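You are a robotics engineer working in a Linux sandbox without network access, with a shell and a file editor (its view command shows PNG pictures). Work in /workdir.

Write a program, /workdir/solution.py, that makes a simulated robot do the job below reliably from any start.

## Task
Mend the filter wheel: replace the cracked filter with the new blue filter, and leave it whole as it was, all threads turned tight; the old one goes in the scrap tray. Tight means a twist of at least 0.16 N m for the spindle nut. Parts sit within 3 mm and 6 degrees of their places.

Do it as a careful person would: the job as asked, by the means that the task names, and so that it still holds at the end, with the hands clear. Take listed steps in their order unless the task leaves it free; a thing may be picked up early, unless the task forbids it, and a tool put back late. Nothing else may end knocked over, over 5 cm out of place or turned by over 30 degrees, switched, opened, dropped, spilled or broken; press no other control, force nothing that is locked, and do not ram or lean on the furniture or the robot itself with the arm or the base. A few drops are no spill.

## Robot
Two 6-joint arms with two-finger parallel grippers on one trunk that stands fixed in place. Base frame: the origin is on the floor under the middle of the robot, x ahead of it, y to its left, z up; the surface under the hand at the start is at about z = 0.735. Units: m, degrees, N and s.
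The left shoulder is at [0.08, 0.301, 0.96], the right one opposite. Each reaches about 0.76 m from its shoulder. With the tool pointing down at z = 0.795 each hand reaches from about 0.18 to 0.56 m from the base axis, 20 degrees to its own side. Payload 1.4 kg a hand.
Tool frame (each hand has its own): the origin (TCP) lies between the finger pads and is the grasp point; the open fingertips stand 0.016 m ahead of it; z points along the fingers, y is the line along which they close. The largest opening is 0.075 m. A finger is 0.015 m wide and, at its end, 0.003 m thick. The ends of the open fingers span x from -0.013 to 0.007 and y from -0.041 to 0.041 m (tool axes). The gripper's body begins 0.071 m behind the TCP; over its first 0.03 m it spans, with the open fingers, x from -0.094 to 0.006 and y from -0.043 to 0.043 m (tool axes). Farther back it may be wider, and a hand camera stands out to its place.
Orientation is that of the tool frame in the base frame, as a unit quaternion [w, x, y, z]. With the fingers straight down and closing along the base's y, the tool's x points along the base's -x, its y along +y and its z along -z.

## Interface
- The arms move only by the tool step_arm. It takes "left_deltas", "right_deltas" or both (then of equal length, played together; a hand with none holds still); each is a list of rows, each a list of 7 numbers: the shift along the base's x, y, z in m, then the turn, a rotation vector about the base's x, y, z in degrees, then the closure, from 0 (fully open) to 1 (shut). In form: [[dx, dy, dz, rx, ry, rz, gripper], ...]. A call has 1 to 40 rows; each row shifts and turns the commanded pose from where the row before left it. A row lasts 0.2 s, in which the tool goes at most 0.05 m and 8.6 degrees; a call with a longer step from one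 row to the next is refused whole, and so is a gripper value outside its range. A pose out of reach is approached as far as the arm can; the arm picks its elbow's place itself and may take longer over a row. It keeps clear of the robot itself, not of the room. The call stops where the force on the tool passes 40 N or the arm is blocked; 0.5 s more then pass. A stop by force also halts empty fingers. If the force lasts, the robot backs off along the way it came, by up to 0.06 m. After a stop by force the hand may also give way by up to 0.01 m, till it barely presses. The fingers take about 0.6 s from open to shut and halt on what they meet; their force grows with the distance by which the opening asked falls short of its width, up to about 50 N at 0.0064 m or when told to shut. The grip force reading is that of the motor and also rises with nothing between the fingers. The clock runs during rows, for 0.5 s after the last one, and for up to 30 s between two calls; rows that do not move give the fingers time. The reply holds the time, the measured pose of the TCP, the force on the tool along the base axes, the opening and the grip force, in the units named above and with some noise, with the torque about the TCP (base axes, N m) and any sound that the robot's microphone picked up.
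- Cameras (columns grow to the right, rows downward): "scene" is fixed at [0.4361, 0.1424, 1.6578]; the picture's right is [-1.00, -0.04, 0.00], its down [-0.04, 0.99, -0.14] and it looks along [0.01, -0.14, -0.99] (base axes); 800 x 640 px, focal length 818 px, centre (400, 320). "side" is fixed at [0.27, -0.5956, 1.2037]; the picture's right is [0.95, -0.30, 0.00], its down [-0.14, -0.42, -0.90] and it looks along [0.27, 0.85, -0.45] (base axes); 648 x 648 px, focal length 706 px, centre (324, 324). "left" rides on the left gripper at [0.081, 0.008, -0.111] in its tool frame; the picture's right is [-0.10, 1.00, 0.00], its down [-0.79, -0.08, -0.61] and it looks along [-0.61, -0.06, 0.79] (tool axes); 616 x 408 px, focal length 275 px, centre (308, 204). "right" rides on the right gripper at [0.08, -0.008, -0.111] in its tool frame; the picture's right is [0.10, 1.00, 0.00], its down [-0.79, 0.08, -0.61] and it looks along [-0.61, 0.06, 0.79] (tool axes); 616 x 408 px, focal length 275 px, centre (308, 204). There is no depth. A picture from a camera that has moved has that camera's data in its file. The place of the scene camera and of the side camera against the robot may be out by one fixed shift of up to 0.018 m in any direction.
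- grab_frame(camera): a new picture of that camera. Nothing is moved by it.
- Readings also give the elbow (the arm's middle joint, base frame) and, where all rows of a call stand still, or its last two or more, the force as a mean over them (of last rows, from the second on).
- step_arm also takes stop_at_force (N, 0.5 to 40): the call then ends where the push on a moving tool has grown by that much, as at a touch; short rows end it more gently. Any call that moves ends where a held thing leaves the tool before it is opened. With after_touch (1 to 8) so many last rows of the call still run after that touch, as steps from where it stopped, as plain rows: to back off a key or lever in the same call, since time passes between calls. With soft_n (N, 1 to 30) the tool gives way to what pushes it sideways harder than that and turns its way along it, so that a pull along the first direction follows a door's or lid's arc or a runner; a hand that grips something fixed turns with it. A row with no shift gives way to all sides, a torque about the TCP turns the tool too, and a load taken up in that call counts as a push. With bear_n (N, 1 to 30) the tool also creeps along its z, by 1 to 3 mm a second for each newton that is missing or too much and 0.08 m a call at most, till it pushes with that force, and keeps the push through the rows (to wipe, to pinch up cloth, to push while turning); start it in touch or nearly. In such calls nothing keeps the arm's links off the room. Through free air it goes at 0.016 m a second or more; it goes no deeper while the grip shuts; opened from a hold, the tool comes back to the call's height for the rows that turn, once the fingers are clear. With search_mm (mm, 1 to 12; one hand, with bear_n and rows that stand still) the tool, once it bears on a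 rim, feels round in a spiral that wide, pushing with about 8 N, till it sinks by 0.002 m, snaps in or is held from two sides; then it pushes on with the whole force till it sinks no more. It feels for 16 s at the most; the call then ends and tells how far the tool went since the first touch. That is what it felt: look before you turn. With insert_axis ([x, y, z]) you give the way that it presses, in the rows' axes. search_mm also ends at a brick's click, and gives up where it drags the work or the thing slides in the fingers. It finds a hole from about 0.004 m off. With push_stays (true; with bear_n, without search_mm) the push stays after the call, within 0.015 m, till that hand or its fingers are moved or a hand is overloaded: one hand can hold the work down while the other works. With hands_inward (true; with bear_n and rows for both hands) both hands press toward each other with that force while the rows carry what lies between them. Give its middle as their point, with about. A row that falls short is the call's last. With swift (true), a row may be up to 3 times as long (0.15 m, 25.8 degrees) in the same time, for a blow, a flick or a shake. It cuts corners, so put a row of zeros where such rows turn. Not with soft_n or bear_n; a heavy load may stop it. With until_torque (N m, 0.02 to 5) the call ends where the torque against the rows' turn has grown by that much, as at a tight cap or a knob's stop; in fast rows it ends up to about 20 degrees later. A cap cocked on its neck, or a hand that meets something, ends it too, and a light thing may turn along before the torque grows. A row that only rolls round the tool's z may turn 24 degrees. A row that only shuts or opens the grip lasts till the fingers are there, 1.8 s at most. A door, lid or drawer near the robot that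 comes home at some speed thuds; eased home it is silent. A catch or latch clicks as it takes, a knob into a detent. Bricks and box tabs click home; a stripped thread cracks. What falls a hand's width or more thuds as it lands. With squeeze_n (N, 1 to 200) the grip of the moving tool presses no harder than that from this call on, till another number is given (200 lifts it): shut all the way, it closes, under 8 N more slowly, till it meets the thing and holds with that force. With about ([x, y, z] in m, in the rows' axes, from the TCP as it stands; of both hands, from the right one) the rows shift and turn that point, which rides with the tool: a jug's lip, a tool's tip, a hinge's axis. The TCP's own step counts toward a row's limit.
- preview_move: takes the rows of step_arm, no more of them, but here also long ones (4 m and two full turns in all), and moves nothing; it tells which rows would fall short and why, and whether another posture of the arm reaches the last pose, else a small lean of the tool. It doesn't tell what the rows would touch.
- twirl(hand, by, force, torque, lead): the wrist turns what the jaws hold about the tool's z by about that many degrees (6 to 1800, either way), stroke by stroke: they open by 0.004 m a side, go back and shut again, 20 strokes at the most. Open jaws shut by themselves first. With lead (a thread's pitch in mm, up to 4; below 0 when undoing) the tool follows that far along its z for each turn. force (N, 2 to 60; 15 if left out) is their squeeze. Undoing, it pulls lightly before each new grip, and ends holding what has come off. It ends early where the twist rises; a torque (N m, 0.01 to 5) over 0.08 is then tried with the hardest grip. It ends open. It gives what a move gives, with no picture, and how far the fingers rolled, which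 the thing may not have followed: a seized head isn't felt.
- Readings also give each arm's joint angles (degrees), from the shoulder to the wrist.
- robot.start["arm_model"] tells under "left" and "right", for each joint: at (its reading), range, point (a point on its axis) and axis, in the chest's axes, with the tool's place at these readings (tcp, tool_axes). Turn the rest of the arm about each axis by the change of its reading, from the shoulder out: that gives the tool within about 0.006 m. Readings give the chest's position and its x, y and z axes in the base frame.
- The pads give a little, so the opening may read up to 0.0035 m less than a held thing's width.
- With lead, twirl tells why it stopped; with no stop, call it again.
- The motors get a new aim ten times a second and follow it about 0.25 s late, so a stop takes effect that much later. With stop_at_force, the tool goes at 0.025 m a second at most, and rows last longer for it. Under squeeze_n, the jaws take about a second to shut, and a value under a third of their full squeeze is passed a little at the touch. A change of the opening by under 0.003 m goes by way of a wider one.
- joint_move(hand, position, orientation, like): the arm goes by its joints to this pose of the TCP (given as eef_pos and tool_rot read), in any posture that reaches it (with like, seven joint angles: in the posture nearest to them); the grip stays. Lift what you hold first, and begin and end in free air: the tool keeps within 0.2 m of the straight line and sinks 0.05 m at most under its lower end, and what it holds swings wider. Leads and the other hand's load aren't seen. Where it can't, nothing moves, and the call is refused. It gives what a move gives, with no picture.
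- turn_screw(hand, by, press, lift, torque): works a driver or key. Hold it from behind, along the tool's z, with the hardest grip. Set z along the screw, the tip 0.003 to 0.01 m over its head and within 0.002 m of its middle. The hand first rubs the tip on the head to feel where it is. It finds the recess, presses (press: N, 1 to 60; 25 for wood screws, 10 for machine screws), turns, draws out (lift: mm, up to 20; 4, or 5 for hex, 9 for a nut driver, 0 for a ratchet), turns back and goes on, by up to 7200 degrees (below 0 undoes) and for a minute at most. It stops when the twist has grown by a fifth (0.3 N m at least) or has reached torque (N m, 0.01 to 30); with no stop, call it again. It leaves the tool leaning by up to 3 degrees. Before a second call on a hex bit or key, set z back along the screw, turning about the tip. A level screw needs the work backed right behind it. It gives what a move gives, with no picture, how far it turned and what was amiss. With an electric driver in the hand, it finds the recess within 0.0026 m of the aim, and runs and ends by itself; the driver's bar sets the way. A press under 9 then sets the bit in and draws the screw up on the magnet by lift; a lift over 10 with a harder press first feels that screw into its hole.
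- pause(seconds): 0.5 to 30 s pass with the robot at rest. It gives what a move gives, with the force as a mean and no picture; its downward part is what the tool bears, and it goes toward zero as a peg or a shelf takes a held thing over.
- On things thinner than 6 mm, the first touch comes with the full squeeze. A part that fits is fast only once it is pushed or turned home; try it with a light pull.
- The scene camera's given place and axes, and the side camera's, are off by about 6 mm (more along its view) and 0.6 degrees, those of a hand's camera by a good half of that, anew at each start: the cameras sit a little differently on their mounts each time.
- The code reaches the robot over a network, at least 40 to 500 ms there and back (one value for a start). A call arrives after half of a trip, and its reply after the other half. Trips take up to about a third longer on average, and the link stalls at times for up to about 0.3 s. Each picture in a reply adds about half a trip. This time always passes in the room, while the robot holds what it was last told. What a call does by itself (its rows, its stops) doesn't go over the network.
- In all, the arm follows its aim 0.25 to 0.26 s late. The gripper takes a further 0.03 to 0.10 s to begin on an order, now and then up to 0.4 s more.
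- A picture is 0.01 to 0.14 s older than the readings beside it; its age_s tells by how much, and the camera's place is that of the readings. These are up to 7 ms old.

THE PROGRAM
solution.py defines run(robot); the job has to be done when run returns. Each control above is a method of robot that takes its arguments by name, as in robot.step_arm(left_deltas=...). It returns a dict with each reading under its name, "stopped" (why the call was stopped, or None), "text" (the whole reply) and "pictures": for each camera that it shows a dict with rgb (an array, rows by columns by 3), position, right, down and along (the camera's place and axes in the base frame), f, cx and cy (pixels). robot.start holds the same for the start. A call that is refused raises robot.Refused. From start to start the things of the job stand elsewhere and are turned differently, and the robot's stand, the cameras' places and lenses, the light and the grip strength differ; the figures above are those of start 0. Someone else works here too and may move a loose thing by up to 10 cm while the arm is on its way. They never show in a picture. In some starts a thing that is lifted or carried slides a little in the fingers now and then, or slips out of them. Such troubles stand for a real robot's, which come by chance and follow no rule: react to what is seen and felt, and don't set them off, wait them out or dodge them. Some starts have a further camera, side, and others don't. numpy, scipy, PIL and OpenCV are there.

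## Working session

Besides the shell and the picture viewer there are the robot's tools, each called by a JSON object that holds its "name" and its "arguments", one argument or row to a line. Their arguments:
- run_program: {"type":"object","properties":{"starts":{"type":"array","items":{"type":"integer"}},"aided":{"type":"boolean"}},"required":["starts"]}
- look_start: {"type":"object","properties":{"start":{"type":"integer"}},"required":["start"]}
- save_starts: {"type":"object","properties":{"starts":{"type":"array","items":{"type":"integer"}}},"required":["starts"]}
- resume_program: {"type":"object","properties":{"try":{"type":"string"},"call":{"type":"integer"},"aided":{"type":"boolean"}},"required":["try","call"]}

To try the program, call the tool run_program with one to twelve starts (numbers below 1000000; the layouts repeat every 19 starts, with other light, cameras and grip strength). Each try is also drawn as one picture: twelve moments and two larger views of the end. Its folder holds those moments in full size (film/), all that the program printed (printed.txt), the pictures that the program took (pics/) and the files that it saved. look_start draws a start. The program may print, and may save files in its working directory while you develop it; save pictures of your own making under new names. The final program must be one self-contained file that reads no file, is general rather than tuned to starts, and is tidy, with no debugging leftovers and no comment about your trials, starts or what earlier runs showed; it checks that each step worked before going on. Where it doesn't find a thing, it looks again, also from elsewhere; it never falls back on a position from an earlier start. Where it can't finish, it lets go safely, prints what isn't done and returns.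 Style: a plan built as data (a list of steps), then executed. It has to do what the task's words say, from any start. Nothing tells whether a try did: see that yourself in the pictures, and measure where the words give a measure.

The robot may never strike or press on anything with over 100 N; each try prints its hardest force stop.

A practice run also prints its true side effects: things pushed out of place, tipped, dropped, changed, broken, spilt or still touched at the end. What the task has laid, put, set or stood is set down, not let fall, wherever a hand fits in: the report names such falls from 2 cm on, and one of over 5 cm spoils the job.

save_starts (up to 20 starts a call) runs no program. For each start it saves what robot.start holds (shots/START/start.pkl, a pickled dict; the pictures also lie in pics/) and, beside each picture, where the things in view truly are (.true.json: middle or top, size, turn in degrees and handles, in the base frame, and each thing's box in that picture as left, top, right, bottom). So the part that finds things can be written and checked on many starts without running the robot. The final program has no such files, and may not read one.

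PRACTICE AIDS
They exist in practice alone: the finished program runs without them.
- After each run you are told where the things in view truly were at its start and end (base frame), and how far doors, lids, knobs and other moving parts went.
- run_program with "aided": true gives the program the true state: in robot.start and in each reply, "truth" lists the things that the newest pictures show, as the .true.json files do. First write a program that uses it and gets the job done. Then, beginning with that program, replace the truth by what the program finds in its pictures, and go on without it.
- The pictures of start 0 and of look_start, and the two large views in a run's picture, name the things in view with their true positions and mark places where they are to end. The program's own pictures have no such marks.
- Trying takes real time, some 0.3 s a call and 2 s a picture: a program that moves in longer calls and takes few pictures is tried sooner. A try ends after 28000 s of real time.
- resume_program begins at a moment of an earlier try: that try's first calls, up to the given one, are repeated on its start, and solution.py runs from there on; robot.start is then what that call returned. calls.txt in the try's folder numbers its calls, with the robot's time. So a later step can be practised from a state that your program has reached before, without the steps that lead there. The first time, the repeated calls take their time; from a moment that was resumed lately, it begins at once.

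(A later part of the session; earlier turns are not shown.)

```bash
cd /workdir && sed -n 305,362p src/h_job.py; cat src/e_things.py src/d_shapes.py
```

```text
                    raise Mishap(f"the {part.name} or its seat does not show as it should")
            goal = aside @ self.over(part, berth, level)
            above = arm.place[2, 3] - goal[2, 3]
            if apart(goal, arm.place) < 0.6 * MM and above < 2.5 * MM:
                return
            arm.move(raised(goal, above / 3 if above > 6 * MM else 0), 0.005)

    def sink(self, arm, part, berth):
        """Lower the held part as far as it goes; tells whether that is its seat."""
        for _ in range(5):
            arm.feel(-0.005 - height_over(part, berth), stride=2.3 * MM)
            if height_over(part, berth) < 1.8 * MM or not arm.jiggle(levelled(part.place, TABLE)):
                break
        shows = self.mind_grip(arm, part, self.scene.observe(arm), may_have_slid=False)
        return shows and height_over(part, berth) < SEATED

    def insert(self, arm, part, berths):
        """Lower the held part into or onto its seat in the module."""
        berth, level = self.best_turn(arm, part, berths), (part.lead_in + 3.5) * MM
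        self.travel(arm, self.over(part, berth, level + 0.025))
        for nudge in NUDGES:
            self.line_up(arm, part, berth, level, nudge)
            if self.sink(arm, part, berth):
                return self.let_go(arm, part, berth)
            arm.move(raised(arm.place, level + 0.015 - height_over(part, berth)), 0.004)
        raise Mishap(f"the {part.name} does not go onto its seat")

    def transfer(self, part, berths, choice):
        arm = part.base if isinstance(part.base, Arm) else self.pick(part, *choice)
        (self.insert if berths[0].base is self.scene.module else self.set_down)(arm, part, berths)
        self.check(arm, part)

    def routes(self, part, berths):
        """Ways to these berths as (cost, first berth, grip): with one grip, then by way of a spot
        where the part is set down and gripped anew."""
        for berth in berths:
            cost, grip = self.choose(part, part.at, berth)
            yield cost, berth, grip
        for spot in islice(self.spots(part, HANDOVER), 5):
            cost, grip = self.choose(part, part.at, spot)
            if cost < TOLERABLE:
                yield cost + 20 + min(self.choose(part, spot, berth)[0] for berth in berths), spot, grip

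    def bring(self, part, berths):
        """Take a part to one of these berths: by the first route that is clear, else by the least tight."""
        if not berths:
            raise Mishap(f"there is no room for the {part.name}")
        if isinstance(part.base, Arm):
            return self.transfer(part, berths, None)
        for _ in range(4):
            least, stop, grip = TOLERABLE, None, None
            for route in self.routes(part, berths):
                least, stop, grip = min((least, stop, grip), route, key=lambda option: option[0])
                if least < CLASH:
                    break
            if stop is None:
                self.rake(part)
                continue


# ---------------------------------------------------------------- the things, and finding them

@dataclass
class Berth:
    """A pose that rides on a base: the module, the tray, a hand, or the table (None).
    In a `keyed` one, a part that is not round has to keep to its heading."""
    base: object
    local: np.ndarray
    keyed: bool = False

    @property
    def place(self):
        return self.local if self.base is None else self.base.place @ self.local


@dataclass
class Grip:
    """How a part is held: the fingertips' height over its foot, the opening on the way to it,
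    the width that it reads (all mm), and the squeeze (N)."""
    tips: float
    opening: float
    width: float
    squeeze: float


@dataclass(eq=False)
class Posture:
    """A way to rest. A part's place is always the upright frame on its footprint, and `rest` is its
    own frame in that one. `waist`: how high the pads hold it if it has tumbled (mm)."""
    shape: Shape
    rest: np.ndarray
    period: float = 0
    waist: float = None


@dataclass(eq=False)
class Thing:
    """Sizes in mm. `period`: the turn after which it looks the same again, 0 if it is round.
    `seat`: its height in the module. `lead_in`: how far over the seat it meets its guide.
    `glass`: the least and the most colour that its glass shows."""
    name: str
    shape: Shape
    radius: float
    height: float
    tint: object
    period: float = 0
    grip: Grip = None
    seat: float = 0
    lead_in: float = 0
    glass: tuple = None
    at: Berth = None
    lost: bool = True
    fallen: bool = False

    def __post_init__(self):
        self.postures = [Posture(self.shape, np.eye(4), self.period)]
        self.rest_in(self.postures[0])

    def may_tumble(self, all_round, waist, reversible=False):
        """Add the postures on its side, with its top along x, and on its head."""
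        lying = shift(-waist * MM, 0, self.radius * MM) @ pose(turn((0, 90, 0)))
        bulk = drum(self.radius, 0, 2 * self.radius)
        self.postures.append(Posture(Tumbled(all_round, lying, bulk), lying, 180, self.radius))
        if not reversible:
            inverted, bulk = pose(turn((0, 180, 0)), UP * self.height * MM), drum(self.radius, 0, self.height)
            self.postures.append(Posture(Tumbled(all_round, inverted, bulk), inverted, 0, 10.5))

    def rest_in(self, posture):
        self.posture, self.shape, self.body, self.period = posture, posture.shape, posture.shape, posture.period

    @property
    def upright(self):
        return self.posture is self.postures[0]

    @property
    def lying(self):
        return not self.upright and self.period > 0

    @property
    def place(self):
        return self.at.place

    @property
    def base(self):
        return self.at and self.at.base

    def put_at(self, place, base=None):
        self.at = Berth(base, place if base is None else inv(base.place) @ place)
        self.lost = False

    def mask(self, view):
        return self.tint(*np.moveaxis(view.colours, 2, 0)) & ~view.table


def coloured(wanted, tolerance):
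    return lambda hue, saturation, value: (abs(wrap(hue - wanted)) < tolerance) & (saturation > 0.28)


def shaded(darkest, brightest):
    return lambda hue, saturation, value: ((darkest < value) & (value < brightest)
                                           & (saturation * value < 0.25))


def make_things():
    blue, filter_grip = coloured(220, 25), Grip(8.5, 34, 23.6, 24)
    things = {thing.name: thing for thing in (
        Thing("module", SHUT_MODULE, 88, 62, shaded(0, 9), 180),
        Thing("scrap tray", TRAY, 48, 25, coloured(0, 14), 180),
        Thing("new filter", FILTER, 12.5, 18, blue, 0, filter_grip, 32, 5, (0.2, 1)),
        Thing("cracked filter", FILTER, 12.5, 18, blue, 0, filter_grip, 32, 5, (0, 0.3)),
        Thing("baffle ring", RING, 16, 17, shaded(0, 0.45), 0, Grip(3, 40, 30.6, 24), 43, 7),
        Thing("wheel cover", COVER, 64, 20, shaded(0.3, 9), 60, Grip(7, 55, 36.7, 25), 56, 47),
        Thing("belt pulley", PULLEY, 22.5, 14, coloured(24, 14), 0, Grip(3.5, 62, 43.0, 24), 76, 27),
        Thing("spindle nut", NUT, 13, 18, shaded(0.35, 9), 0, Grip(3, 40, 24.7, 30), 96, 7))}
    things["new filter"].may_tumble(FILTER_ALL_ROUND, 11)
    things["cracked filter"].may_tumble(FILTER_ALL_ROUND, 11, reversible=True)
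    things["baffle ring"].may_tumble(RING_ALL_ROUND, 10.5)
    things["belt pulley"].may_tumble(PULLEY_ALL_ROUND, 10.5, reversible=True)
    things["spindle nut"].may_tumble(NUT_ALL_ROUND, 12.5)
    return things


def tint_share(view, thing, feet):
    """How much of the thing's colour shows where it would stand, for each of these feet."""
    mask = thing.mask(view)
    return np.mean([view.coverage(mask, feet + UP * high * thing.height * MM, wide * thing.radius * MM)
                    for wide, high in ((0.4, 0.5), (0.9, 0.15), (0.8, 0.9))], 0)


def looks_like(view, thing, place):
    """Whether the thing's colours show at this place. Glass, which may glare, is judged only in a new place."""
    anew = thing.glass and (thing.at is None or apart(place, thing.place) > 0.02)
    glass = glass_colour(view, carry(place, UP * thing.height * MM)) if anew else None
    return (tint_share(view, thing, place[None, :3, 3])[0] > 0.25
            and (glass is None or thing.glass[0] <= glass <= thing.glass[1]))


def likely_spots(view, thing, count=4):
    """Spots with the thing's colour on them and bare table round them, the likeliest first."""
    radius = thing.radius * MM
    around = view.coverage(view.table, BENCH, 1.4 * radius + 0.02)
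    score = tint_share(view, thing, BENCH) * np.minimum(around + 0.5, 2.5 * around).clip(0, 1)
    for _ in range(count):
        if score.max() < 0.25:
            return
        near = norm(BENCH - BENCH[score.argmax()], axis=1) < 1.5 * radius + CELL
        yield np.average(BENCH[near], 0, np.maximum(score[near] - 0.8 * score.max(), 0))
        score[near] = 0


def find_near(view, shape, place, spread, others):
    """Fit a shape that is a few millimetres from `place` at most; None if it is not there."""
    fits = [track(view, shape, place, spread, others, (4, 3, 2, 2), start)
            for start in comb(view, shape, place, 6 * MM, others=others) + [place]]
    best = max(fits, key=lambda fit: fit.share)
    return best if best.share > 0.55 and best.count > 30 else None


def search(view, thing, spread, others=(), accept=lambda fit: True):
    """Fit a thing that stands on the table: near its last place first, then anywhere."""
    def guesses():
        span, half = 0.011 + 0.3 * thing.radius * MM, thing.period / 2
        facing = np.eye(4)
        if thing.at:
            facing = levelled(thing.place, TABLE if thing.lost else thing.place[2, 3])
            yield 0.72, facing
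            for place in comb(view, thing.shape, facing, span, (0, -4, 4) if half else (0,), others):
                yield 0.5 if thing.grip and not thing.lost else 0.62, place
        for spot in likely_spots(view, thing):
            yaws = np.arange(-half, half, 4) if half else (0,)
            for place in comb(view, thing.shape, pose(facing[:3, :3], spot), span, yaws, others)[:4]:
                yield 0.62, place

    for least, guess in guesses():
        fit = track(view, thing.shape, guess, spread, others)
        for enough, height in ((0.8, spread[5]), (least, spread[5] + 3 * MM)):
            if 0.35 < fit.share <= enough:
                fit = track(view, thing.shape, guess, (*spread[:5], height), others, (8, 6, 5, 4, 3, 2, 2), fit.place)
        if fit.share > least and fit.count > 12 + thing.radius and accept(fit) and looks_like(view, thing, fit.place):
            return fit
    return None


def hunt(view, part, feet, span, others):
    """Guesses (posture, place) at a fallen part near any of these feet: the likeliest few of each posture."""
    feet = feet[tint_share(view, part, feet) > 0.1]
    for posture in part.postures:
        yaws = range(0, 360, 15) if posture.waist and posture.period else range(0, posture.period or 1, 4)
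        found = [slide(view, posture.shape, pose(turn(UP * yaw), foot), span, others) for foot in feet for yaw in yaws]
        for score, place in sorted(found, key=lambda pair: -pair[0])[:3 + len(yaws) // 6]:
            if score:
                yield posture, place


def grooved(view, centre):
    """Whether the thin dark ring that marks a filter's upper face shows round this point."""
    rings = np.multiply.outer(np.arange(8, 11.6, 0.25) * MM, circle(1, 0, spacing=0.17)[0])
    level = np.log(view.sample(view.project(centre + rings), view.rgb.astype(np.float32)).mean(2) + 9)
    return np.median((np.minimum(level[:-8], level[8:]) - level[4:-4]).max(0)) > 0.02


def glass_colour(view, centre):
    """Strength of the colour seen through a small level disc; None if the picture lacks it."""
    pixels = view.project(centre + np.vstack([circle(radius * MM, 0)[0] for radius in (1.5, 3, 4)]))
    if not view.shows(pixels).all():
        return None
    hue, saturation, _ = view.sample(pixels[None], view.colours, fast=True)[0].T
    return abs((saturation * np.exp(1j * np.radians(hue))).mean())


# ---------------------------------------------------------------- shapes of the parts
# Each shape stands on its own origin; sizes are in millimetres.

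def rim(radius, z, only=0, at=(0, 0), spacing=2.0):
    return circle(radius * MM, z * MM, only, np.multiply(at, MM), spacing * MM)


def drum(radius, foot, top, at=(0, 0)):
    return tuple(MM * np.array([*at, radius, foot, top]))


def oblong(half_x, half_y, z, only, cut=0.0):
    """The four edges of a level rectangle, each `cut` short of the corners."""
    corners = MM * np.array([(half_x * x, half_y * y, z) for x, y in CORNERS])
    return [segment(a + unit(b - a) * cut * MM, b - unit(b - a) * cut * MM, 30, only)
            for a, b in zip(np.roll(corners, 1, 0), corners)]


def fence(half_x, half_y, radius, top):
    """A row of drums along a rectangle."""
    return [drum(radius, 0, top, point[:2] / MM) for point in joined(oblong(half_x, half_y, 0, 0))[0]]


def ring_shape(z=0.0, at=(0, 0), spacing=2.0):
    return Shape([rim(15.65, z, NEAR, at, spacing), rim(15.75, z + 13, FAR, at, spacing),
                  rim(12.4, z + 17, BACK, at, spacing)],
                 [drum(15.75, z, z + 13, at), drum(12.9, z + 13, z + 17.4, at)],
                 [drum(15.75, z + 1, z + 12, at)])


def open_module(vacant):
    """The module without its cover, and without the filter and ring of one slot."""
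    collars = [drum(13.5, 32, 36, at) for at in SLOTS]
    wheel = PLATE + Shape([rim(9.75, 55.4)], [drum(9.7, 32, 55.4), drum(3, 55.4, 103)] + collars,
                          walls=[drum(6, 55.4, 103)])
    return sum((ring_shape(43, at, 2.5) for slot, at in enumerate(SLOTS) if slot != vacant), wheel)


PITCH, THREAD = 1 * MM, 6 * MM
CORNERS = [(-1, -1), (1, -1), (1, 1), (-1, 1)]
SLOTS = [45 * turn(UP * angle)[:2, 0] for angle in range(30, 360, 60)]
PLATE = Shape(oblong(79.8, 79.8, 20.5, FAR) + oblong(79.25, 79.25, 1.9, NEAR) + [rim(66, 31.5)]
              + [rim(3.8, 23.4, 0, (69.07 * x, 69.07 * y)) for x, y in CORNERS],
              [drum(66, 26, 31.5)], walls=fence(70, 70, 10, 23))
SHUT_MODULE = PLATE + Shape([rim(64.05, 59.9, FAR)] + [rim(13.37, 60, 0, at, 3) for at in SLOTS],
                            [drum(64, 55, 59.9), drum(19.5, 60, 76), drum(23, 76, 90), drum(14, 90, 115)]
                            + [drum(17, 32, 56, at) for at in SLOTS])
NUT = Shape([rim(12.1, 18.3, spacing=1.5), rim(13.05, 7.3, NEAR, spacing=1.5), rim(3.4, 18.3)],
            [drum(12.1, 7, 18.3)], [drum(13.2, 8, 16)])
PULLEY = Shape([rim(22.2, 14), rim(22.25, 0.3, NEAR), rim(3.5, 14)], [drum(22.2, 0.3, 14)],
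               [drum(22.6, 1, 13)])
COVER = Shape([rim(64, 4), rim(19, 19.75), rim(18.85, 4, NEAR), rim(3.6, 20)]
              + [rim(13.37, 4, 0, at, 2.5) for at in SLOTS],
              [drum(18.85, 4, 19.75), drum(64, 0, 4)], [drum(18.85, 5, 19)])
RING = ring_shape()
FILTER = Shape([rim(11.8, 0, NEAR, spacing=1.5), rim(12.05, 17.2, FAR, spacing=1.5),
                rim(10.9, 18, NEAR, spacing=1.5)], [drum(12, 0, 17.2)], [drum(12.2, 1, 14)])
NUT_ALL_ROUND = Shape([rim(12.1, 18.3), rim(13.05, 7.3), rim(7.7, 0), rim(3.4, 18.3), rim(3.4, 0)],
                      [drum(12.1, 7, 18.3), drum(7.7, 0, 8)], [drum(13.2, 8, 16), drum(7.8, 0, 5.3)])
PULLEY_ALL_ROUND = Shape([rim(22.2, 14), rim(22.2, 0), rim(3.5, 14), rim(3.5, 0)], [drum(22.2, 0, 14)], PULLEY.flanks)
RING_ALL_ROUND = Shape([rim(15.65, 0), rim(15.75, 13), rim(12.4, 17)], RING.drums, RING.flanks)
FILTER_ALL_ROUND = Shape([rim(11.8, 0), rim(12.05, 17.2)], FILTER.drums, FILTER.flanks)
TRAY = Shape(oblong(55, 41.2, 25, FAR, 8) + oblong(54, 41.2, 1, NEAR, 8), [], walls=fence(53, 39, 2.5, 25))
```

```bash
cd /workdir && cat src/a_geom.py src/b_vision.py
```

```text
from dataclasses import dataclass
from functools import cached_property
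from itertools import islice, product

import cv2
import numpy as np
from scipy.spatial.transform import Rotation

inv = np.linalg.inv
norm = np.linalg.norm
MM = 0.001
UP = np.array([0.0, 0.0, 1.0])
TABLE = 0.735
CELL = 0.01
GRID = np.mgrid[0.12:0.92:CELL, -0.56:0.68:CELL]
BENCH = np.c_[GRID.reshape(2, -1).T, np.full(GRID[0].size, TABLE)]


# ---------------------------------------------------------------- poses

def pose(rot=None, at=(0, 0, 0)):
    matrix = np.eye(4)
    if rot is not None:
        matrix[:3, :3] = rot
    matrix[:3, 3] = at
    return matrix


def turn(vector):
    """Rotation matrix of a rotation vector in degrees."""
    return Rotation.from_rotvec(np.array(vector, float), degrees=True).as_matrix()


def turn_of(rot):
    return Rotation.from_matrix(rot).as_rotvec(degrees=True)


def spun(degrees):
    return pose(turn(UP * degrees))


def shift(x=0.0, y=0.0, z=0.0):
    return pose(at=(x, y, z))


def raised(frame, height):
    return shift(z=height) @ frame


def levelled(frame, z):
    """The same spot and heading, upright at height z."""
    return pose(turn(UP * heading(frame[:3, 0])), (*frame[:2, 3], z))


def between(start, end, count):
    """`count` evenly spaced poses that lead from `start` to `end`."""
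    spin, way = turn_of(end[:3, :3] @ start[:3, :3].T), end[:3, 3] - start[:3, 3]
    return [pose(turn(spin * share) @ start[:3, :3], start[:3, 3] + way * share)
            for share in np.arange(1, count + 1) / count]


def apart(one, other):
    """Level distance between two poses."""
    return norm(one[:2, 3] - other[:2, 3])


def angle_between(one, other):
    return norm(turn_of(one[:3, :3] @ other[:3, :3].T))


def tilt_of(frame):
    return np.degrees(np.arccos(np.clip(frame[2, 2], -1, 1)))


def carry(frame, points):
    return np.asarray(points) @ frame[:3, :3].T + frame[:3, 3]


def heading(vector):
    return np.degrees(np.arctan2(vector[1], vector[0]))


def wrap(degrees, period=360.0):
    return (degrees + period / 2) % period - period / 2


def unit(vectors):
    return vectors / np.maximum(norm(vectors, axis=-1, keepdims=True), 1e-12)


def tool_turn(yaw, lean):
    """Fingers down, leaning out by `lean` towards the heading `yaw`."""
    return turn(UP * yaw) @ turn([0, -lean, 0]) @ np.diag([-1.0, 1.0, -1.0])


def yaw_of(tool):
    return heading(np.cross(tool[:3, 1], UP))


# ---------------------------------------------------------------- pictures

class View:
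    """A picture with its camera; `fingers` masks what the hand itself hides."""

    def __init__(self, picture, camera=None):
        axes = np.array([picture["right"], picture["down"], picture["along"]]).T
        self.given = pose(Rotation.from_matrix(axes).as_matrix(), picture["position"])
        self.camera = self.given if camera is None else camera
        self.rgb = np.asarray(picture["rgb"])
        self.image = cv2.GaussianBlur(self.rgb.astype(np.float32), (0, 0), 0.6)
        self.focal = picture["f"]
        self.centre = np.array([picture["cx"], picture["cy"]]) - 0.5
        self.fingers = np.zeros(self.rgb.shape[:2], np.uint8)

    @property
    def eye(self):
        return self.camera[:3, 3]

    def project(self, points):
        local = (np.asarray(points) - self.eye) @ self.camera[:3, :3]
        return local[..., :2] / np.maximum(local[..., 2:], 1e-3) * self.focal + self.centre

    def normals(self, points, tangents):
        along = unit(self.project(points + 1e-4 * tangents) - self.project(points))
        return np.stack([along[..., 1], -along[..., 0]], -1)

    def shows(self, pixels, margin=4):
        size = np.array(self.rgb.shape[1::-1])
        inside = ((pixels > margin) & (pixels < size - 1 - margin)).all(-1)
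        index = np.clip(pixels, 0, size - 1).astype(int)
        return inside & (self.fingers[index[..., 1], index[..., 0]] == 0)

    def sample(self, pixels, image=None, fast=False):
        pixels = np.asarray(pixels, np.float32)
        flat = pixels.reshape(-1, pixels.shape[-2], 2)
        image = self.image if image is None else image
        values = cv2.remap(image, flat[..., 0], flat[..., 1], cv2.INTER_LINEAR if fast else cv2.INTER_CUBIC,
                           borderMode=cv2.BORDER_REPLICATE)
        return values.reshape(pixels.shape[:-1] + image.shape[2:])

    @cached_property
    def table(self):
        """Mask of the bare table top: the largest smooth, colourless region."""
        level = np.log(cv2.GaussianBlur(self.image, (0, 0), 1.0) + 8)
        slope = np.hypot(cv2.Sobel(level, -1, 1, 0), cv2.Sobel(level, -1, 0, 1)).max(2) / 8
        smooth = (slope < 0.016) & (self.fingers == 0) & (np.ptp(level, axis=2) < 0.45)
        smooth = cv2.morphologyEx(smooth.astype(np.uint8), cv2.MORPH_OPEN, np.ones((3, 3), np.uint8))
        count, labels = cv2.connectedComponents(smooth, connectivity=4)
        pixels = self.project(BENCH)
        column, row = pixels[self.shows(pixels)].astype(int).T
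        votes = np.bincount(labels[row, column], minlength=count + 1)
        votes[0] = 0
        return (labels == votes.argmax()) & (votes.max() > 0)

    @cached_property
    def colours(self):
        """Hue (degrees), saturation and brightness, with the table as the white."""
        white = np.median(self.image[self.table if self.table.sum() > 500 else self.fingers == 0], axis=0)
        return cv2.cvtColor(self.image / np.maximum(white, 1), cv2.COLOR_RGB2HSV)

    def coverage(self, mask, centres, radius):
        """Which share of a level circle about each centre the mask covers."""
        pixels = self.project(centres[:, None] + circle(radius, 0, spacing=radius)[0])
        return (self.sample(pixels, mask.astype(np.float32), fast=True) * self.shows(pixels)).mean(1)

    def edges(self, pixels, normals, reach):
        """Offset and strength of the best edge within `reach` pixels along each normal."""
        steps = np.arange(-reach - 1, reach + 1.01, 0.5)
        across = np.c_[-normals[:, 1], normals[:, 0]][:, None]
        line = pixels[:, None] + steps[None, :, None] * normals[:, None]
        profile = sum(self.sample(line + side * across) for side in (-0.7, 0, 0.7)) / 3
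        slope = norm(profile[:, 2:] - profile[:, :-2], axis=2)
        steps = steps[1:-1]
        inner = slope[:, 1:-1]
        peaks = (inner >= slope[:, :-2]) & (inner >= slope[:, 2:])
        merit = peaks * inner * np.exp(-0.5 * (steps[1:-1] / (0.8 * reach)) ** 2)
        rows, best = np.arange(len(pixels)), merit.argmax(1) + 1
        before, peak, after = (slope[rows, best + k] for k in (-1, 0, 1))
        offset = steps[best] + 0.25 * (before - after) / np.minimum(before - 2 * peak + after, -1e-6)
        return offset, peak * (merit.max(1) > 0)


NEAR, FAR, BACK = 1, -1, -2


def circle(radius, z, only=0, at=(0.0, 0.0), spacing=2.0 * MM):
    """Points, tangents and sides of a level edge; `only` keeps its NEAR or FAR half, or its BACK third."""
    count = int(np.clip(2 * np.pi * radius / spacing, 14, 110))
    angle = np.arange(count) * 2 * np.pi / count
    cos, sin = np.cos(angle), np.sin(angle)
    return (np.c_[at[0] + radius * cos, at[1] + radius * sin, np.full(count, z)],
            np.c_[-sin, cos, np.zeros(count)], np.full(count, only))


def segment(start, end, count, only=0):
    start, end = np.array(start, float), np.array(end, float)
    share = (np.arange(count)[:, None] + 0.5) / count
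    return start + share * (end - start), np.tile(unit(end - start), (count, 1)), np.full(count, only)


def joined(pieces):
    return tuple(np.concatenate(part) for part in zip(*pieces))


def hidden(points, eye, drums, slack=0.6 * MM):
    """Which points lie behind upright drums (x, y, radius, foot, top) as seen from `eye`."""
    ray = eye - points
    rise = np.where(abs(ray[:, 2]) < 1e-6, 1e-6, ray[:, 2])
    result = np.zeros(len(points), bool)
    for x, y, radius, foot, top in drums:
        levels = np.array([[foot + abs(slack) / 2], [top - slack]])
        enter, leave = np.sort(np.clip((levels - points[:, 2]) / rise, 0, 1), axis=0)
        off = points[:, :2] - (x, y)
        nearest = np.clip(-(off * ray[:, :2]).sum(1) / ((ray[:, :2] ** 2).sum(1) + 1e-12), enter, leave)
        result |= (leave > enter) & (norm(off + nearest[:, None] * ray[:, :2], axis=1) < radius - slack)
    return result


class Shape:
    """A rigid thing: its edges, the drums that hide edges, drums whose flanks show, and
    further drums that only count as obstacles."""

    def __init__(self, edges, drums, flanks=(), walls=()):
        self.edges, self.drums, self.flanks, self.walls = map(list, (edges, drums, flanks, walls))
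        self.solids = np.array(self.drums + self.flanks + self.walls)

    def __add__(self, other):
        return Shape(self.edges + other.edges, self.drums + other.drums,
                     self.flanks + other.flanks, self.walls + other.walls)

    def contour(self, eye):
        """All edge points and tangents, and which of them face an eye in the shape's frame."""
        pieces = list(self.edges)
        for x, y, radius, foot, top in self.flanks:
            distance = norm(eye[:2] - (x, y))
            if distance > 1.5 * radius:
                for side in (-1, 1):
                    angle = np.arctan2(eye[1] - y, eye[0] - x) + side * np.arccos(radius / distance)
                    u, v = x + radius * np.cos(angle), y + radius * np.sin(angle)
                    pieces.append(segment((u, v, foot), (u, v, top), max(2, int((top - foot) / (2.6 * MM)))))
        points, tangents, only = joined(pieces)
        towards = (np.cross(tangents, UP) * unit((eye - points) * (1, 1, 0))).sum(1)
        facing = only * towards >= 1.3 * (only == BACK)
        return points, tangents, facing & ~hidden(points, eye, self.drums)

    def seen(self, view, place, others=()):
        points, tangents, seen = self.contour(carry(inv(place), view.eye))
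        placed = carry(place, points)
        seen &= view.shows(view.project(placed))
        for shape, where in others:
            back = inv(where)
            seen &= ~hidden(carry(back, placed), carry(back, view.eye), shape.drums, -1.5 * MM)
        return points, tangents, seen

    def outline(self, view, place, others=()):
        """The edge points, with tangents, that the view shows of the thing at `place`."""
        points, tangents, seen = self.seen(view, place, others)
        return points[seen], tangents[seen]


class Tumbled(Shape):
    """A shape that `rest` turns over; `bulk` is an upright drum round it."""

    def __init__(self, shape, rest, bulk):
        super().__init__([], [bulk])
        self.inner, self.rest = shape, rest

    def contour(self, eye):
        points, tangents, facing = self.inner.contour(carry(inv(self.rest), eye))
        return carry(self.rest, points), tangents @ self.rest[:3, :3].T, facing


@dataclass
class Fit:
    """A place found in a picture, the share and the number of outline points that matched,
    and the covariance of three turns and three shifts in the shape's axes."""
    place: np.ndarray
    share: float
    count: int
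    doubt: np.ndarray


def nudged(place, change):
    return place @ pose(turn(change[:3]), change[3:])


def track(view, shape, guess, spread, others=(), reaches=(6, 5, 4, 3, 2, 2), start=None, yaw=None):
    """Fit a shape's edges to a picture. `spread` is the prior about `guess`: three turns
    (degrees) and three shifts (m), in the shape's own axes or in those of the heading `yaw`."""
    axes = np.kron(np.eye(2), np.eye(3) if yaw is None else guess[:3, :3].T @ turn(UP * yaw))
    prior = axes @ np.diag(np.array(spread, float) ** -2) @ axes.T
    relative = np.eye(4) if start is None else inv(guess) @ start
    change = np.r_[turn_of(relative[:3, :3]), relative[:3, 3]]
    probes = np.diag([1e-3] * 3 + [1e-6] * 3)
    for reach in reaches:
        place = nudged(guess, change)
        points, tangents = shape.outline(view, place, others)
        if len(points) < 10:
            return Fit(guess, 0.0, 0, inv(prior))
        pixels = view.project(carry(place, points))
        normals = view.normals(carry(place, points), tangents @ place[:3, :3].T)
        offset, strength = view.edges(pixels, normals, reach)
        found = pixels + offset[:, None] * normals
        trust = np.clip((strength - 3) / 12, 0, 1)

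        def misfit(trial):
            return ((view.project(carry(nudged(guess, trial), points)) - found) * normals).sum(1)

        base = misfit(change)
        slopes = np.array([(misfit(change + probe) - base) / probe.sum() for probe in probes]).T
        step = np.zeros(6)
        for _ in range(6):
            error = base + slopes @ step
            weight = trust / (1 + (error / (0.2 * reach)) ** 2) / 0.4 ** 2
            normal = slopes.T @ (weight[:, None] * slopes) + prior
            step = -np.linalg.solve(normal, slopes.T @ (weight * base) + prior @ change)
        change = change + step
    matched = (abs(base + slopes @ step) < 0.6) & (strength > 5)
    return Fit(nudged(guess, change), matched.mean(), int(matched.sum()), inv(normal))


def slide(view, shape, guess, span, others=()):
    """Slide a shape about a guess: how well it lies on edges at best, and where that is."""
    points, tangents = shape.outline(view, guess, others)
    if len(points) < 15:
        return 0.0, guess
    pitch = 1.4 * norm(view.eye - guess[:3, 3]) / view.focal
    line = np.arange(-span, span + 1e-9, max(pitch, span / 22))
    grid = np.stack(np.meshgrid(line, line, 0), -1).reshape(-1, 3)
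    thin = slice(None, None, 1 + len(points) // 120)
    points, tangents = carry(guess, points[thin]), tangents[thin] @ guess[:3, :3].T
    pixels, out = view.project(points + grid[:, None]), 1.3 * view.normals(points, tangents)
    step = norm(view.sample(pixels + out, fast=True) - view.sample(pixels - out, fast=True), axis=-1)
    score = (step / (step + 12) * view.shows(pixels)).mean(1)
    return score.max(), pose(at=grid[score.argmax()]) @ guess


def comb(view, shape, guess, span, yaws=(0,), others=()):
    """Slide and spin a shape about a guess: its best place for each yaw, the likeliest first."""
    found = [slide(view, shape, guess @ spun(yaw), span, others) for yaw in yaws]
    return [place for score, place in sorted(found, key=lambda pair: -pair[0]) if score]


# ---------------------------------------------------------------- the hand in its own picture

MOUNT = {"left": pose(turn([-28.488, -31.356, 91.734]), (0.0805, 0.0080, -0.1107)),
         "right": pose(turn([-30.596, -27.718, 81.108]), (0.0805, -0.0078, -0.1106))}
FINGER = MM * np.array([[-41.9, 1.8, -27.0], [-7.6, -0.3, 11.5], [5.8, 0.2, 16.45],
                        [7.05, 2.7, 16.15], [7.2, 7.5, -11.9], [7.4, 21.7, -46.0]])
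WRIST = np.array([-0.044, 0, -0.1663])
LENS = np.array([0.081, 0, -0.111])
BODY = np.array([-0.044, 0, -0.086])
PAD = np.array([0.0005, 0, 0.009])
FULL_OPENING = 0.0752


def finger_corners(side, opening):
    return (FINGER + (0, opening / 2, 0)) * (1, side, 1)


def finger_edges(opening):
    """Outline points of both fingers in the tool's frame; normals point off the finger."""
    pieces = []
    for side in (-1, 1):
        corners = finger_corners(side, opening)
        for k, count in enumerate((16, 6, 2, 12, 16)):
            points, tangents, _ = segment(corners[k], corners[k + 1], count)
            pieces.append((points, side * tangents))
    return joined(pieces)


def finger_skin():
    """Points all over one shut finger, about 3 mm apart."""
    corners = np.vstack([FINGER, MM * np.array([[-85, 2, -60], [7, 0, -60], [-60, 15, -60]])])
    shares = np.array([(a, b, 40 - a - b) for a in range(41) for b in range(41 - a)]) / 40
    faces = ((1, 2, 3), (1, 3, 4), (0, 1, 4), (0, 4, 5), (0, 5, 8), (0, 6, 8), (0, 1, 2), (0, 2, 7), (0, 6, 7))
    points = np.vstack([FINGER] + [shares @ corners[list(face)] for face in faces])
    return points[np.unique(np.floor(points / (3.5 * MM)), axis=0, return_index=True)[1]]


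SKIN = finger_skin()


def hand_points(opening):
    """Points on the fingers, the camera with its stalk, the body and the wrist, in the tool's frame."""
    cube = np.mgrid[-1:2, -1:2, -1:2].reshape(3, -1).T
    return np.vstack([(SKIN + (0, opening / 2, 0)) * (1, side, 1) for side in (-1, 1)]
                     + [LENS + cube * (0.011, 0.019, 0.011), np.linspace(LENS, LENS * UP, 8),
                        BODY + cube * (0.05, 0.043, 0.015), WRIST + 0.04 * unit(cube)])


def mask_fingers(view, tool, opening):
    height, width = view.fingers.shape
    lowest = height
    for side in (-1, 1):
        corners = view.project(carry(tool, finger_corners(side, opening)))
        lowest = min(lowest, corners[0, 1] - 3)
        feet = [(corners[-1, 0] + side * 70, corners[-1, 1] + 60), (corners[0, 0], height)]
        cv2.fillPoly(view.fingers, [np.int32(np.round(np.vstack([corners, feet])))], 1)
    view.fingers[int(lowest):, width // 6:-width // 8] = 1
    view.fingers = cv2.dilate(view.fingers, np.ones((5, 5), np.uint8))


def find_mount(side, shots):
    """The camera's true place on the hand, from (picture, opening) pairs; None if unclear."""
    nominal = MOUNT[side]
    views = [(View(picture, nominal), *finger_edges(opening)) for picture, opening in shots]
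    grid = np.mgrid[-10:10.1:1.25, -10:10.1:1.25, -10:10.1:1.25].reshape(3, -1).T * MM
    contrast = 0
    for view, points, tangents in views:
        grey = cv2.GaussianBlur(view.image.mean(2), (0, 0), 1.5)
        pixels, out = view.project(points - grid[:, None]), 2 * view.normals(points, tangents)
        step = view.sample(pixels + out, grey) - view.sample(pixels - out, grey)
        contrast = contrast + np.clip(step, -20, 60).sum(1)
    change = np.r_[0, 0, 0, grid[contrast.argmax()]]
    spread = np.array([0.25] * 3 + [2.5 * MM] * 3)
    probes = np.diag([1e-3] * 3 + [1e-6] * 3)

    def mounted(trial):
        return pose(turn(trial[:3]) @ nominal[:3, :3], nominal[:3, 3] + trial[3:])

    def pixels_at(trial):
        for view, _, _ in views:
            view.camera = mounted(trial)
        return [view.project(points) for view, points, _ in views]

    for reach in (4, 3, 2, 2, 2):
        pixels = pixels_at(change)
        normals = [view.normals(points, tangents) for view, points, tangents in views]
        found = [view.edges(p, n, reach) for (view, _, _), p, n in zip(views, pixels, normals)]
        offset, strength = (np.concatenate(part) for part in zip(*found))
        pixels, normals = np.vstack(pixels), np.vstack(normals)
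        slopes = np.array([((np.vstack(pixels_at(change + probe)) - pixels) * normals).sum(1) / probe.sum()
                           for probe in probes]).T
        step = np.zeros(6)
        for _ in range(6):
            weight = (strength > 10) / (1 + ((slopes @ step - offset) / (0.15 * reach)) ** 2) / 0.3 ** 2
            normal = slopes.T @ (weight[:, None] * slopes) + np.diag(spread ** -2.0)
            step = np.linalg.solve(normal, slopes.T @ (weight * offset) - change / spread ** 2)
        change = change + step
    matched = (abs(slopes @ step - offset) < 0.6) & (strength > 10)
    return mounted(change) if matched.mean() > 0.55 else None
```

```bash
cd /workdir && cat src/f_arm.py; sed -n 296,306p src/h_job.py; cat lib.py off.py x_drop.py t8.py; ls runs | tail -30
```

```text
# ---------------------------------------------------------------- cameras and arms

class Mishap(Exception):
    """A step went wrong in a way that another attempt may mend."""


class FixedCamera:
    def __init__(self, robot, name):
        self.robot, self.name, self.camera = robot, name, None

    @property
    def aligned(self):
        return self.camera is not None

    def faces(self, view, place):
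        return True

    def look(self):
        return View(self.robot.grab_frame(camera=self.name)["pictures"][self.name], self.camera)

    def align(self, view, fit, place):
        self.camera = view.camera = place @ inv(fit.place) @ view.camera


class Arm:
    """One arm with its hand and camera. All poses are true ones, not readings."""

    def __init__(self, robot, side):
        self.robot, self.side = robot, side
        self.calibration = Calibration(side)
        self.mount = None
        self.closure = 0.0
        self.load = None
        self.home = pose(tool_turn(0, 0), (0.27, 0.42 if side == "left" else -0.42, 0.98))
        self.note(robot.start)

    def note(self, reply):
        w, x, y, z = reply[self.side + "_tool_rot"]
        self.reading = pose(Rotation.from_quat([x, y, z, w]).as_matrix(), reply[self.side + "_eef_pos"])
        self.opening = reply[self.side + "_grip_width"]
        self.twist = reply[self.side + "_wrist_torque"][2]
        self.stopped = reply.get("stopped")

    @property
    def place(self):
        return self.calibration.truth(self.reading)

    @property
    def aligned(self):
        return len(self.calibration.sightings) >= 3

    def slack(self, tool):
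        return joint_slack(self.side, tool @ inv(self.calibration.truth(tool)) @ tool)

    def within_reach(self, tool):
        """This pose, leaning further out if the arm needs that to get there with ease."""
        across = np.cross(unit((tool[:3, 3] - ARM_FOOT[self.side]) * (1, 1, 0)), UP)
        options = (pose(turn(across * more) @ tool[:3, :3], tool[:3, 3]) for more in range(0, 45, 3))
        return max(options, key=lambda option: min(self.slack(option), 10))

    def send(self, rows, **options):
        rows = [[float(value) for value in (*row, self.closure)] for row in rows]
        self.note(self.robot.step_arm(**{self.side + "_deltas": rows}, **options))
        if self.load and self.opening < (self.load.grip.width - 7) * MM:
            part, self.load = self.load, None
            part.put_at(part.place)
            part.lost = part.fallen = True
            raise Mishap(f"the {part.name} slipped out of the fingers")

    def follow(self, poses, **options):
        """Change the command by as much as these poses differ from one to the next."""
        readings = [self.calibration.reading(place) for place in poses]
        self.send([(*(b[:3, 3] - a[:3, 3]), *turn_of(b[:3, :3] @ a[:3, :3].T))
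                   for a, b in zip(readings, readings[1:])], **options)

    def move(self, goal, pace=0.025, **options):
        """Go straight to a pose, `pace` metres a row."""
        start = self.place
        rows = max(norm(goal[:3, 3] - start[:3, 3]) / pace, angle_between(goal, start) / 7)
        self.follow([start] + between(start, goal, min(int(rows) + 1, 40)), **options)
        if self.stopped:
            raise Mishap(f"the {self.side} arm was stopped: {self.stopped}")

    def circle(self, axis, degrees, pitch=0.0, pace=7.5, **options):
        """Turn about an upright axis, `pace` degrees a row, following a thread of this pitch."""
        start = self.place
        self.follow([raised(axis @ spun(angle) @ inv(axis) @ start, pitch * angle / 360)
                     for angle in np.linspace(0, degrees, 1 + int(np.ceil(abs(degrees) / pace)))], **options)

    def feel(self, distance, stride=2 * MM, limit=2.2 * MM):
        """Go straight up (or down, if negative) in short strides, as long as the hand keeps up.
        Takes back what it fell behind by, and tells whether it got all the way."""
        count = int(np.ceil(abs(distance) / stride))
        stride, aim, lag = distance / count, self.place, 0.0
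        for _ in range(count):
            before = self.place[2, 3]
            self.follow([aim, raised(aim, stride)])
            aim = raised(aim, stride)
            lag = max(0.0, 0.9 * lag + abs(stride) - np.sign(stride) * (self.place[2, 3] - before))
            if lag > limit or self.stopped:
                self.follow([aim, raised(aim, -np.sign(stride) * lag)])
                return False
        return True

    def jiggle(self, axis, press=2.5 * MM, sway=2.4 * MM):
        """Press down lightly while swaying and twisting about an axis; tells whether the hand sank."""
        start = self.place
        path = [pose(at=turn(UP * angle / 8) @ (sway * np.sin(np.radians(angle)), 0, -press))
                @ axis @ spun(2.5 * np.sin(np.radians(angle / 2))) @ inv(axis) @ start
                for angle in np.linspace(0, 1440, 39)]
        self.follow([start] + path)
        sunk = start[2, 3] - self.place[2, 3]
        self.follow([start, raised(start, max(0, press - sunk))])
        return sunk > 0.55 * press

    def jaws(self, opening, **options):
        self.closure = float(np.clip(1 - opening / FULL_OPENING, 0, 1))
        self.send([np.zeros(6)], **options)

    def picture(self):
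        return self.robot.grab_frame(camera=self.side)["pictures"][self.side]

    def find_camera(self):
        """Learn how the camera sits on the hand, from the fingers in its picture."""
        shots = []
        for opening in (0.03, 0.075):
            self.jaws(opening)
            shots.append((self.picture(), self.opening))
        self.mount = find_mount(self.side, shots)
        return self.mount is not None

    def faces(self, view, place):
        """Whether a place is seen well: from close by, or from high up and not at the picture's margin."""
        central = abs(view.project(place[:3, 3] + 0.03 * UP) - view.centre) < (125, 170)
        return apart(self.place, place) < 0.07 or central.all() and self.place[2, 3] > TABLE + 0.14

    def look(self):
        view = View(self.picture(), self.place @ self.mount)
        mask_fingers(view, self.place, self.opening)
        return view

    def align(self, view, fit, place):
        """Learn from a landmark that stands at `place` but was seen as `fit`."""
        spread = np.kron(np.eye(2), place[:3, :3])
        spread[3:, :3] = np.radians(np.cross(place[:3, :3].T, self.place[:3, 3] - place[:3, 3]).T)
        self.calibration.learn(self.reading, place @ inv(fit.place) @ self.place, 2 * spread @ fit.doubt @ spread.T)
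        view.camera = self.place @ self.mount

    def line_up(self, arm, part, berth, level, nudge):
        """Steer the held part by the hand's camera to a level over its seat."""
        aside, misses = pose(at=turn(UP * yaw_of(arm.place)) @ (*nudge, 0)), 0
        for _ in range(7):
            view = self.scene.observe(arm)
            if not (self.mind_grip(arm, part, view) and view.sure):
                misses += 1
                if misses > 2:
                    raise Mishap(f"the {part.name} or its seat does not show as it should")
            goal = aside @ self.over(part, berth, level)
import pickle,glob,sys,os
for _f in sorted(glob.glob('/workdir/src/[a-z]_*.py')): exec(open(_f).read())
from mont import montage
np.set_printoptions(precision=2,suppress=True,linewidth=200)
def shots(run): return pickle.load(open(sorted(glob.glob('/workdir/runs/'+run+'*'))[0]+'/shots.pkl','rb'))
def view_of(s):
    g=s['given'];c=s['centre']+.5
    rgb=s['rgb'] if isinstance(s['rgb'],np.ndarray) else cv2.imdecode(np.frombuffer(s['rgb'],np.uint8),1)
    v=View(dict(right=g[:3,0],down=g[:3,1],along=g[:3,2],position=g[:3,3],rgb=rgb,f=s['f'],cx=c[0],cy=c[1]),s['camera']);v.fingers=s['fingers'] if isinstance(s['fingers'],np.ndarray) else cv2.imdecode(np.frombuffer(s['fingers'],np.uint8),0);v.tool=s.get('tool');return v
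def draw(v,sets,box=None,z=3,label=''):
    x0,y0,x1,y1=box or (0,0,*v.rgb.shape[1::-1]);x0,y0=max(0,int(x0)),max(0,int(y0))
    i=v.rgb[y0:int(y1),x0:int(x1),::-1];i=(255*(i/255.)**0.7).astype(np.uint8);i=cv2.resize(i,None,fx=z,fy=z,interpolation=cv2.INTER_CUBIC)
    for P,col in zip(sets,[(0,255,0),(0,255,255),(255,0,255),(0,0,255)]*9):
        for u in P: cv2.circle(i,tuple(np.round((u-[x0,y0]+.5)*z-.5).astype(int).tolist()),1,col,-1)
    cv2.putText(i,label,(4,18),0,.6,(0,255,255),2);return i
def adjust(build,P,prior,obs,rounds=(3,3,2,2,2,2),verbose=True):
    """P: dict mm; prior: dict sigma mm (default 1); obs: list of dict(v,place,spread,others,kind)"""
    names=list(P);P0=dict(P);P=dict(P)
    for o in obs:o['guess']=o['place'].copy()
    for reach in rounds:
        H=np.diag([prior.get(n,1.)**-2. for n in names]);g=H@np.array([P[n]-P0[n] for n in names])
        for o in obs:
            v=o['v'];mk=lambda Q:build({k:x*MM for k,x in Q.items()},o.get('kind'))
            sh=mk(P);f=track(v,sh,o['guess'],o['spread'],o.get('others',()),reaches=(reach,reach,2),start=o['place']);o['place']=pl=f.place;o['fit']=f;o['shape']=sh
            pts,tg,seen=sh.seen(v,pl,o.get('others',()));pts,tg=pts[seen],tg[seen];eye=carry(inv(pl),v.eye)
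            U=v.project(carry(pl,pts));N=v.normals(carry(pl,pts),tg@pl[:3,:3].T);off,st=v.edges(U,N,reach)
            w=np.clip((st-3)/12,0,1)/(1+(off/(.2*reach))**2)/.4**2
            A=[]
            for n in names:
                q=mk({**P,n:P[n]+1e-4}).contour(eye)[0]
                A.append(((v.project(carry(pl,q[seen]))-U)*N).sum(1)/1e-4 if len(q)==len(seen) else 0*off)
            A=np.array(A).T
            B=np.array([((v.project(carry(nudged(pl,p),pts))-U)*N).sum(1)/p.sum() for p in np.diag([1e-3]*3+[1e-6]*3)]).T
            BB=inv(B.T@(w[:,None]*B)+np.diag(np.array(o['spread'],float)**-2));AB=A.T@(w[:,None]*B)
            H+=A.T@(w[:,None]*A)-AB@BB@AB.T;g+=A.T@(w*-off)
        d=-np.linalg.solve(H,g)
        if verbose>1: print(d)
        for n,x in zip(names,d):P[n]+=x
    if verbose:
        print(' '.join(f"{n}={P[n]:.2f}({s:.2f})" for n,s in zip(names,np.sqrt(np.diag(inv(H))))));print('shares',np.array([o['fit'].share for o in obs]))
    return P
def sheet(obs,half=None,z=3,cols=4):
    ims=[]
    for o in obs:
        U=o['v'].project(carry(o['place'],o['shape'].outline(o['v'],o['place'],o.get('others',()))[0]));c=(U.max(0)+U.min(0))/2
        ims.append(draw(o['v'],[U],(c[0]-half,c[1]-half,c[0]+half,c[1]+half),z,f"{o['fit'].share:.2f}"))
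    cv2.imwrite('/workdir/v/a.png',montage(ims,cols))
def true_module(S):
    """precise true module pose from the rounded centres of things on it"""
    T=[s['truth'] for s in S if sum(t['name']=='baffle ring' for t in s['truth'])>=5][0];M=[t for t in T if t['name']=='filter module'][0]
    P=np.array([t['centre'][:2] for t in T if t['name']=='baffle ring']);best=None
    for yaw in np.arange(-.5,.51,.05)+M['yaw']:
        Q=np.array(SLOTS)*MM@turn(UP*yaw)[:2,:2].T
        for dx in np.arange(-.5,.51,.05)*MM:
            for dy in np.arange(-.5,.51,.05)*MM:
                c=np.array(M['centre'][:2])+(dx,dy);D=P[:,None]-(Q+c);e=D[np.arange(len(P)),norm(D,axis=2).argmin(1)]
                if abs(e).max()<=.5001*MM: best=(best or [])+[(yaw,*c)]
    y,a,b=np.mean(best,0);return pose(turn(UP*y),(a,b,TABLE))
def true_place(s,name,TM,height):
    mod,near=s['places']['module'][0],s['places'][name][0]
    if abs(wrap(heading(mod[:3,0])-heading(TM[:3,0])))>90: TM=TM@spun(180)
    W=mod@inv(TM);T=[t for t in s['truth'] if name.split()[-1] in t['name'] and t['name']!='filter module']
    if not T: return None,None
    t=min(T,key=lambda t:norm(carry(W,t['centre'])-near[:3,3]))
    return pose(turn(UP*heading(near[:3,0])),carry(W,t['centre'])-UP*height*MM/2),t
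from lib import *
exec(open('src/dev.py').read().replace("open('log.txt','w')","open('/dev/null','w')"))
from builtins import print as _print
class R: start=None
def state(run,n): return load_state(f'runs/{run}/state_{n}.pkl',R())
def why(arm,tool,part,obstacles,headroom):
    slack=min(arm.slack(tool),arm.slack(raised(tool,headroom))+3)
    if slack<0: return ' reach'
    if carry(tool,[WRIST,LENS])[:,0].min()<0.185: return '  back'
    points=carry(tool,np.vstack([hand_points(g*MM) for g in (part.grip.opening,part.grip.width)]))
    known,unknown=(gaps(points,d) for d in obstacles)
    c=[5-slack,-0.5-known.min(initial=1)/MM,1-(points[:,2].min()-TABLE)/MM]
    if max(c)>0: return f" {'skt'[int(np.argmax(c))]}{max(c):4.1f}"
    return f"{awkwardness(arm,tool,part,obstacles,headroom):6.1f}"
def table(job,name,place,side='left',leans=LEANS,head=HOVER):
    part=job.scene.things[name];arm=job.arms[side];ob=job.scene.obstacles(part)
    print(name,place[:3,3],side);print('   '+''.join(f"{y:6d}" for y in YAWS))
    for l in leans: print(f"{l:3d}"+''.join(why(arm,grasp(part,place,y,l),part,ob,head) for y in YAWS))
def things(job):
    for n,t in job.scene.things.items():
        if t.at: print(n,np.round(t.place[:3,3],3).tolist(),t.lost,f"{tilt_of(t.place):.1f}")
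# dev: let held parts fall in mid-carry
import zlib
DROPS={}
def plan_drops(robot):
    rng=np.random.default_rng(zlib.crc32(np.asarray(robot.start['pictures']['scene']['rgb']).tobytes()))
    for step in rng.choice(DROP_STEPS,DROP_COUNT,replace=False): DROPS[int(step)]=rng.uniform(.15,.95)
    log('DROPS',DROPS)
DROP_STEPS=[2,3,4,5,6,7,8,9,10,11];DROP_COUNT=3
_move=Arm.move
def move(s,goal,pace=0.025,**k):
    if not DEV.get('planned'): DEV['planned']=True;plan_drops(s.robot)
    if s.load and DEV.get('step') in DROPS and sys._getframe(1).f_code.co_name=='travel' and apart(goal,s.place)>.05:
        share=DROPS.pop(DEV['step']);part=s.load
        _move(s,between(s.place,goal,100)[int(share*100)],pace)
        print('DROP',part.name,'at',(part.place[:3,3]-(0,0,TABLE))*1e3,'rel',_rel(part.place))
        d=unit(goal[:3,3]-s.place[:3,3])*.012;w=1-(part.grip.width+7)*MM/FULL_OPENING
        s.robot.step_arm(**{s.side+'_deltas':[[*map(float,d),0,0,0,float(w)]]*3})
        s.send([np.zeros(6)]*5)
    _move(s,goal,pace,**k)
Arm.move=move
_rescue=Handler.rescue
def rescue(s,part):
    try: _rescue(s,part)
    finally: print('rescue ends',part.name,part.lost,part.at and (part.place[:3,3]-(0,0,TABLE))*1e3,getattr(part.base,'name',None),truth_of(part))
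Handler.rescue=rescue
def truth_of(part):
    return [(t['centre'],t['tilt']) for t in DEV['truth'] if part.name.split()[-1] in t['name'] and 'module' not in t['name'] and (t['tilt']>8 or norm(np.array(t['centre'][:2])-part.place[:2,3])<.03)]
from lib import *
import re
# t8.py "run:step-regex" ... : crops of examine shots that ended an identify
ims=[]
for arg in sys.argv[1:]:
    run,name=arg.split(':');S=shots(run);L=open(sorted(glob.glob('runs/'+run))[0]+'/log.txt').read().split('\n');last=None
    for l in L:
        m=re.search(r'look#(\d+)',l)
        if m: last=int(m[1])
        m=re.search(r'identify (.*?) at.*: ([012]) (\[.*\])',l)
        if m and name in m[1]:
            s=S[last];v=view_of(s);U=s['marks'][-1];c=U.mean(0).clip(45,(570,362))
            ims.append(draw(v,[U[::2]],(c[0]-45,c[1]-45,c[0]+45,c[1]+45),3.2,f"{run[9:]}#{last} p{m[2]}"))
cv2.imwrite('v/a.png',montage(ims,5))
031_start100
032_start1
032_start10
032_start119
032_start24
032_start43
032_start5
032_start62
032_start81
033_start0
033_start15
033_start18
033_start24
033_start3
033_start43
033_start5
033_start62
033_start7
034_start0
034_start1
034_start10
034_start2
034_start24
034_start3
034_start4
034_start6
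034_start62
034_start7
034_start8
034_start9
```

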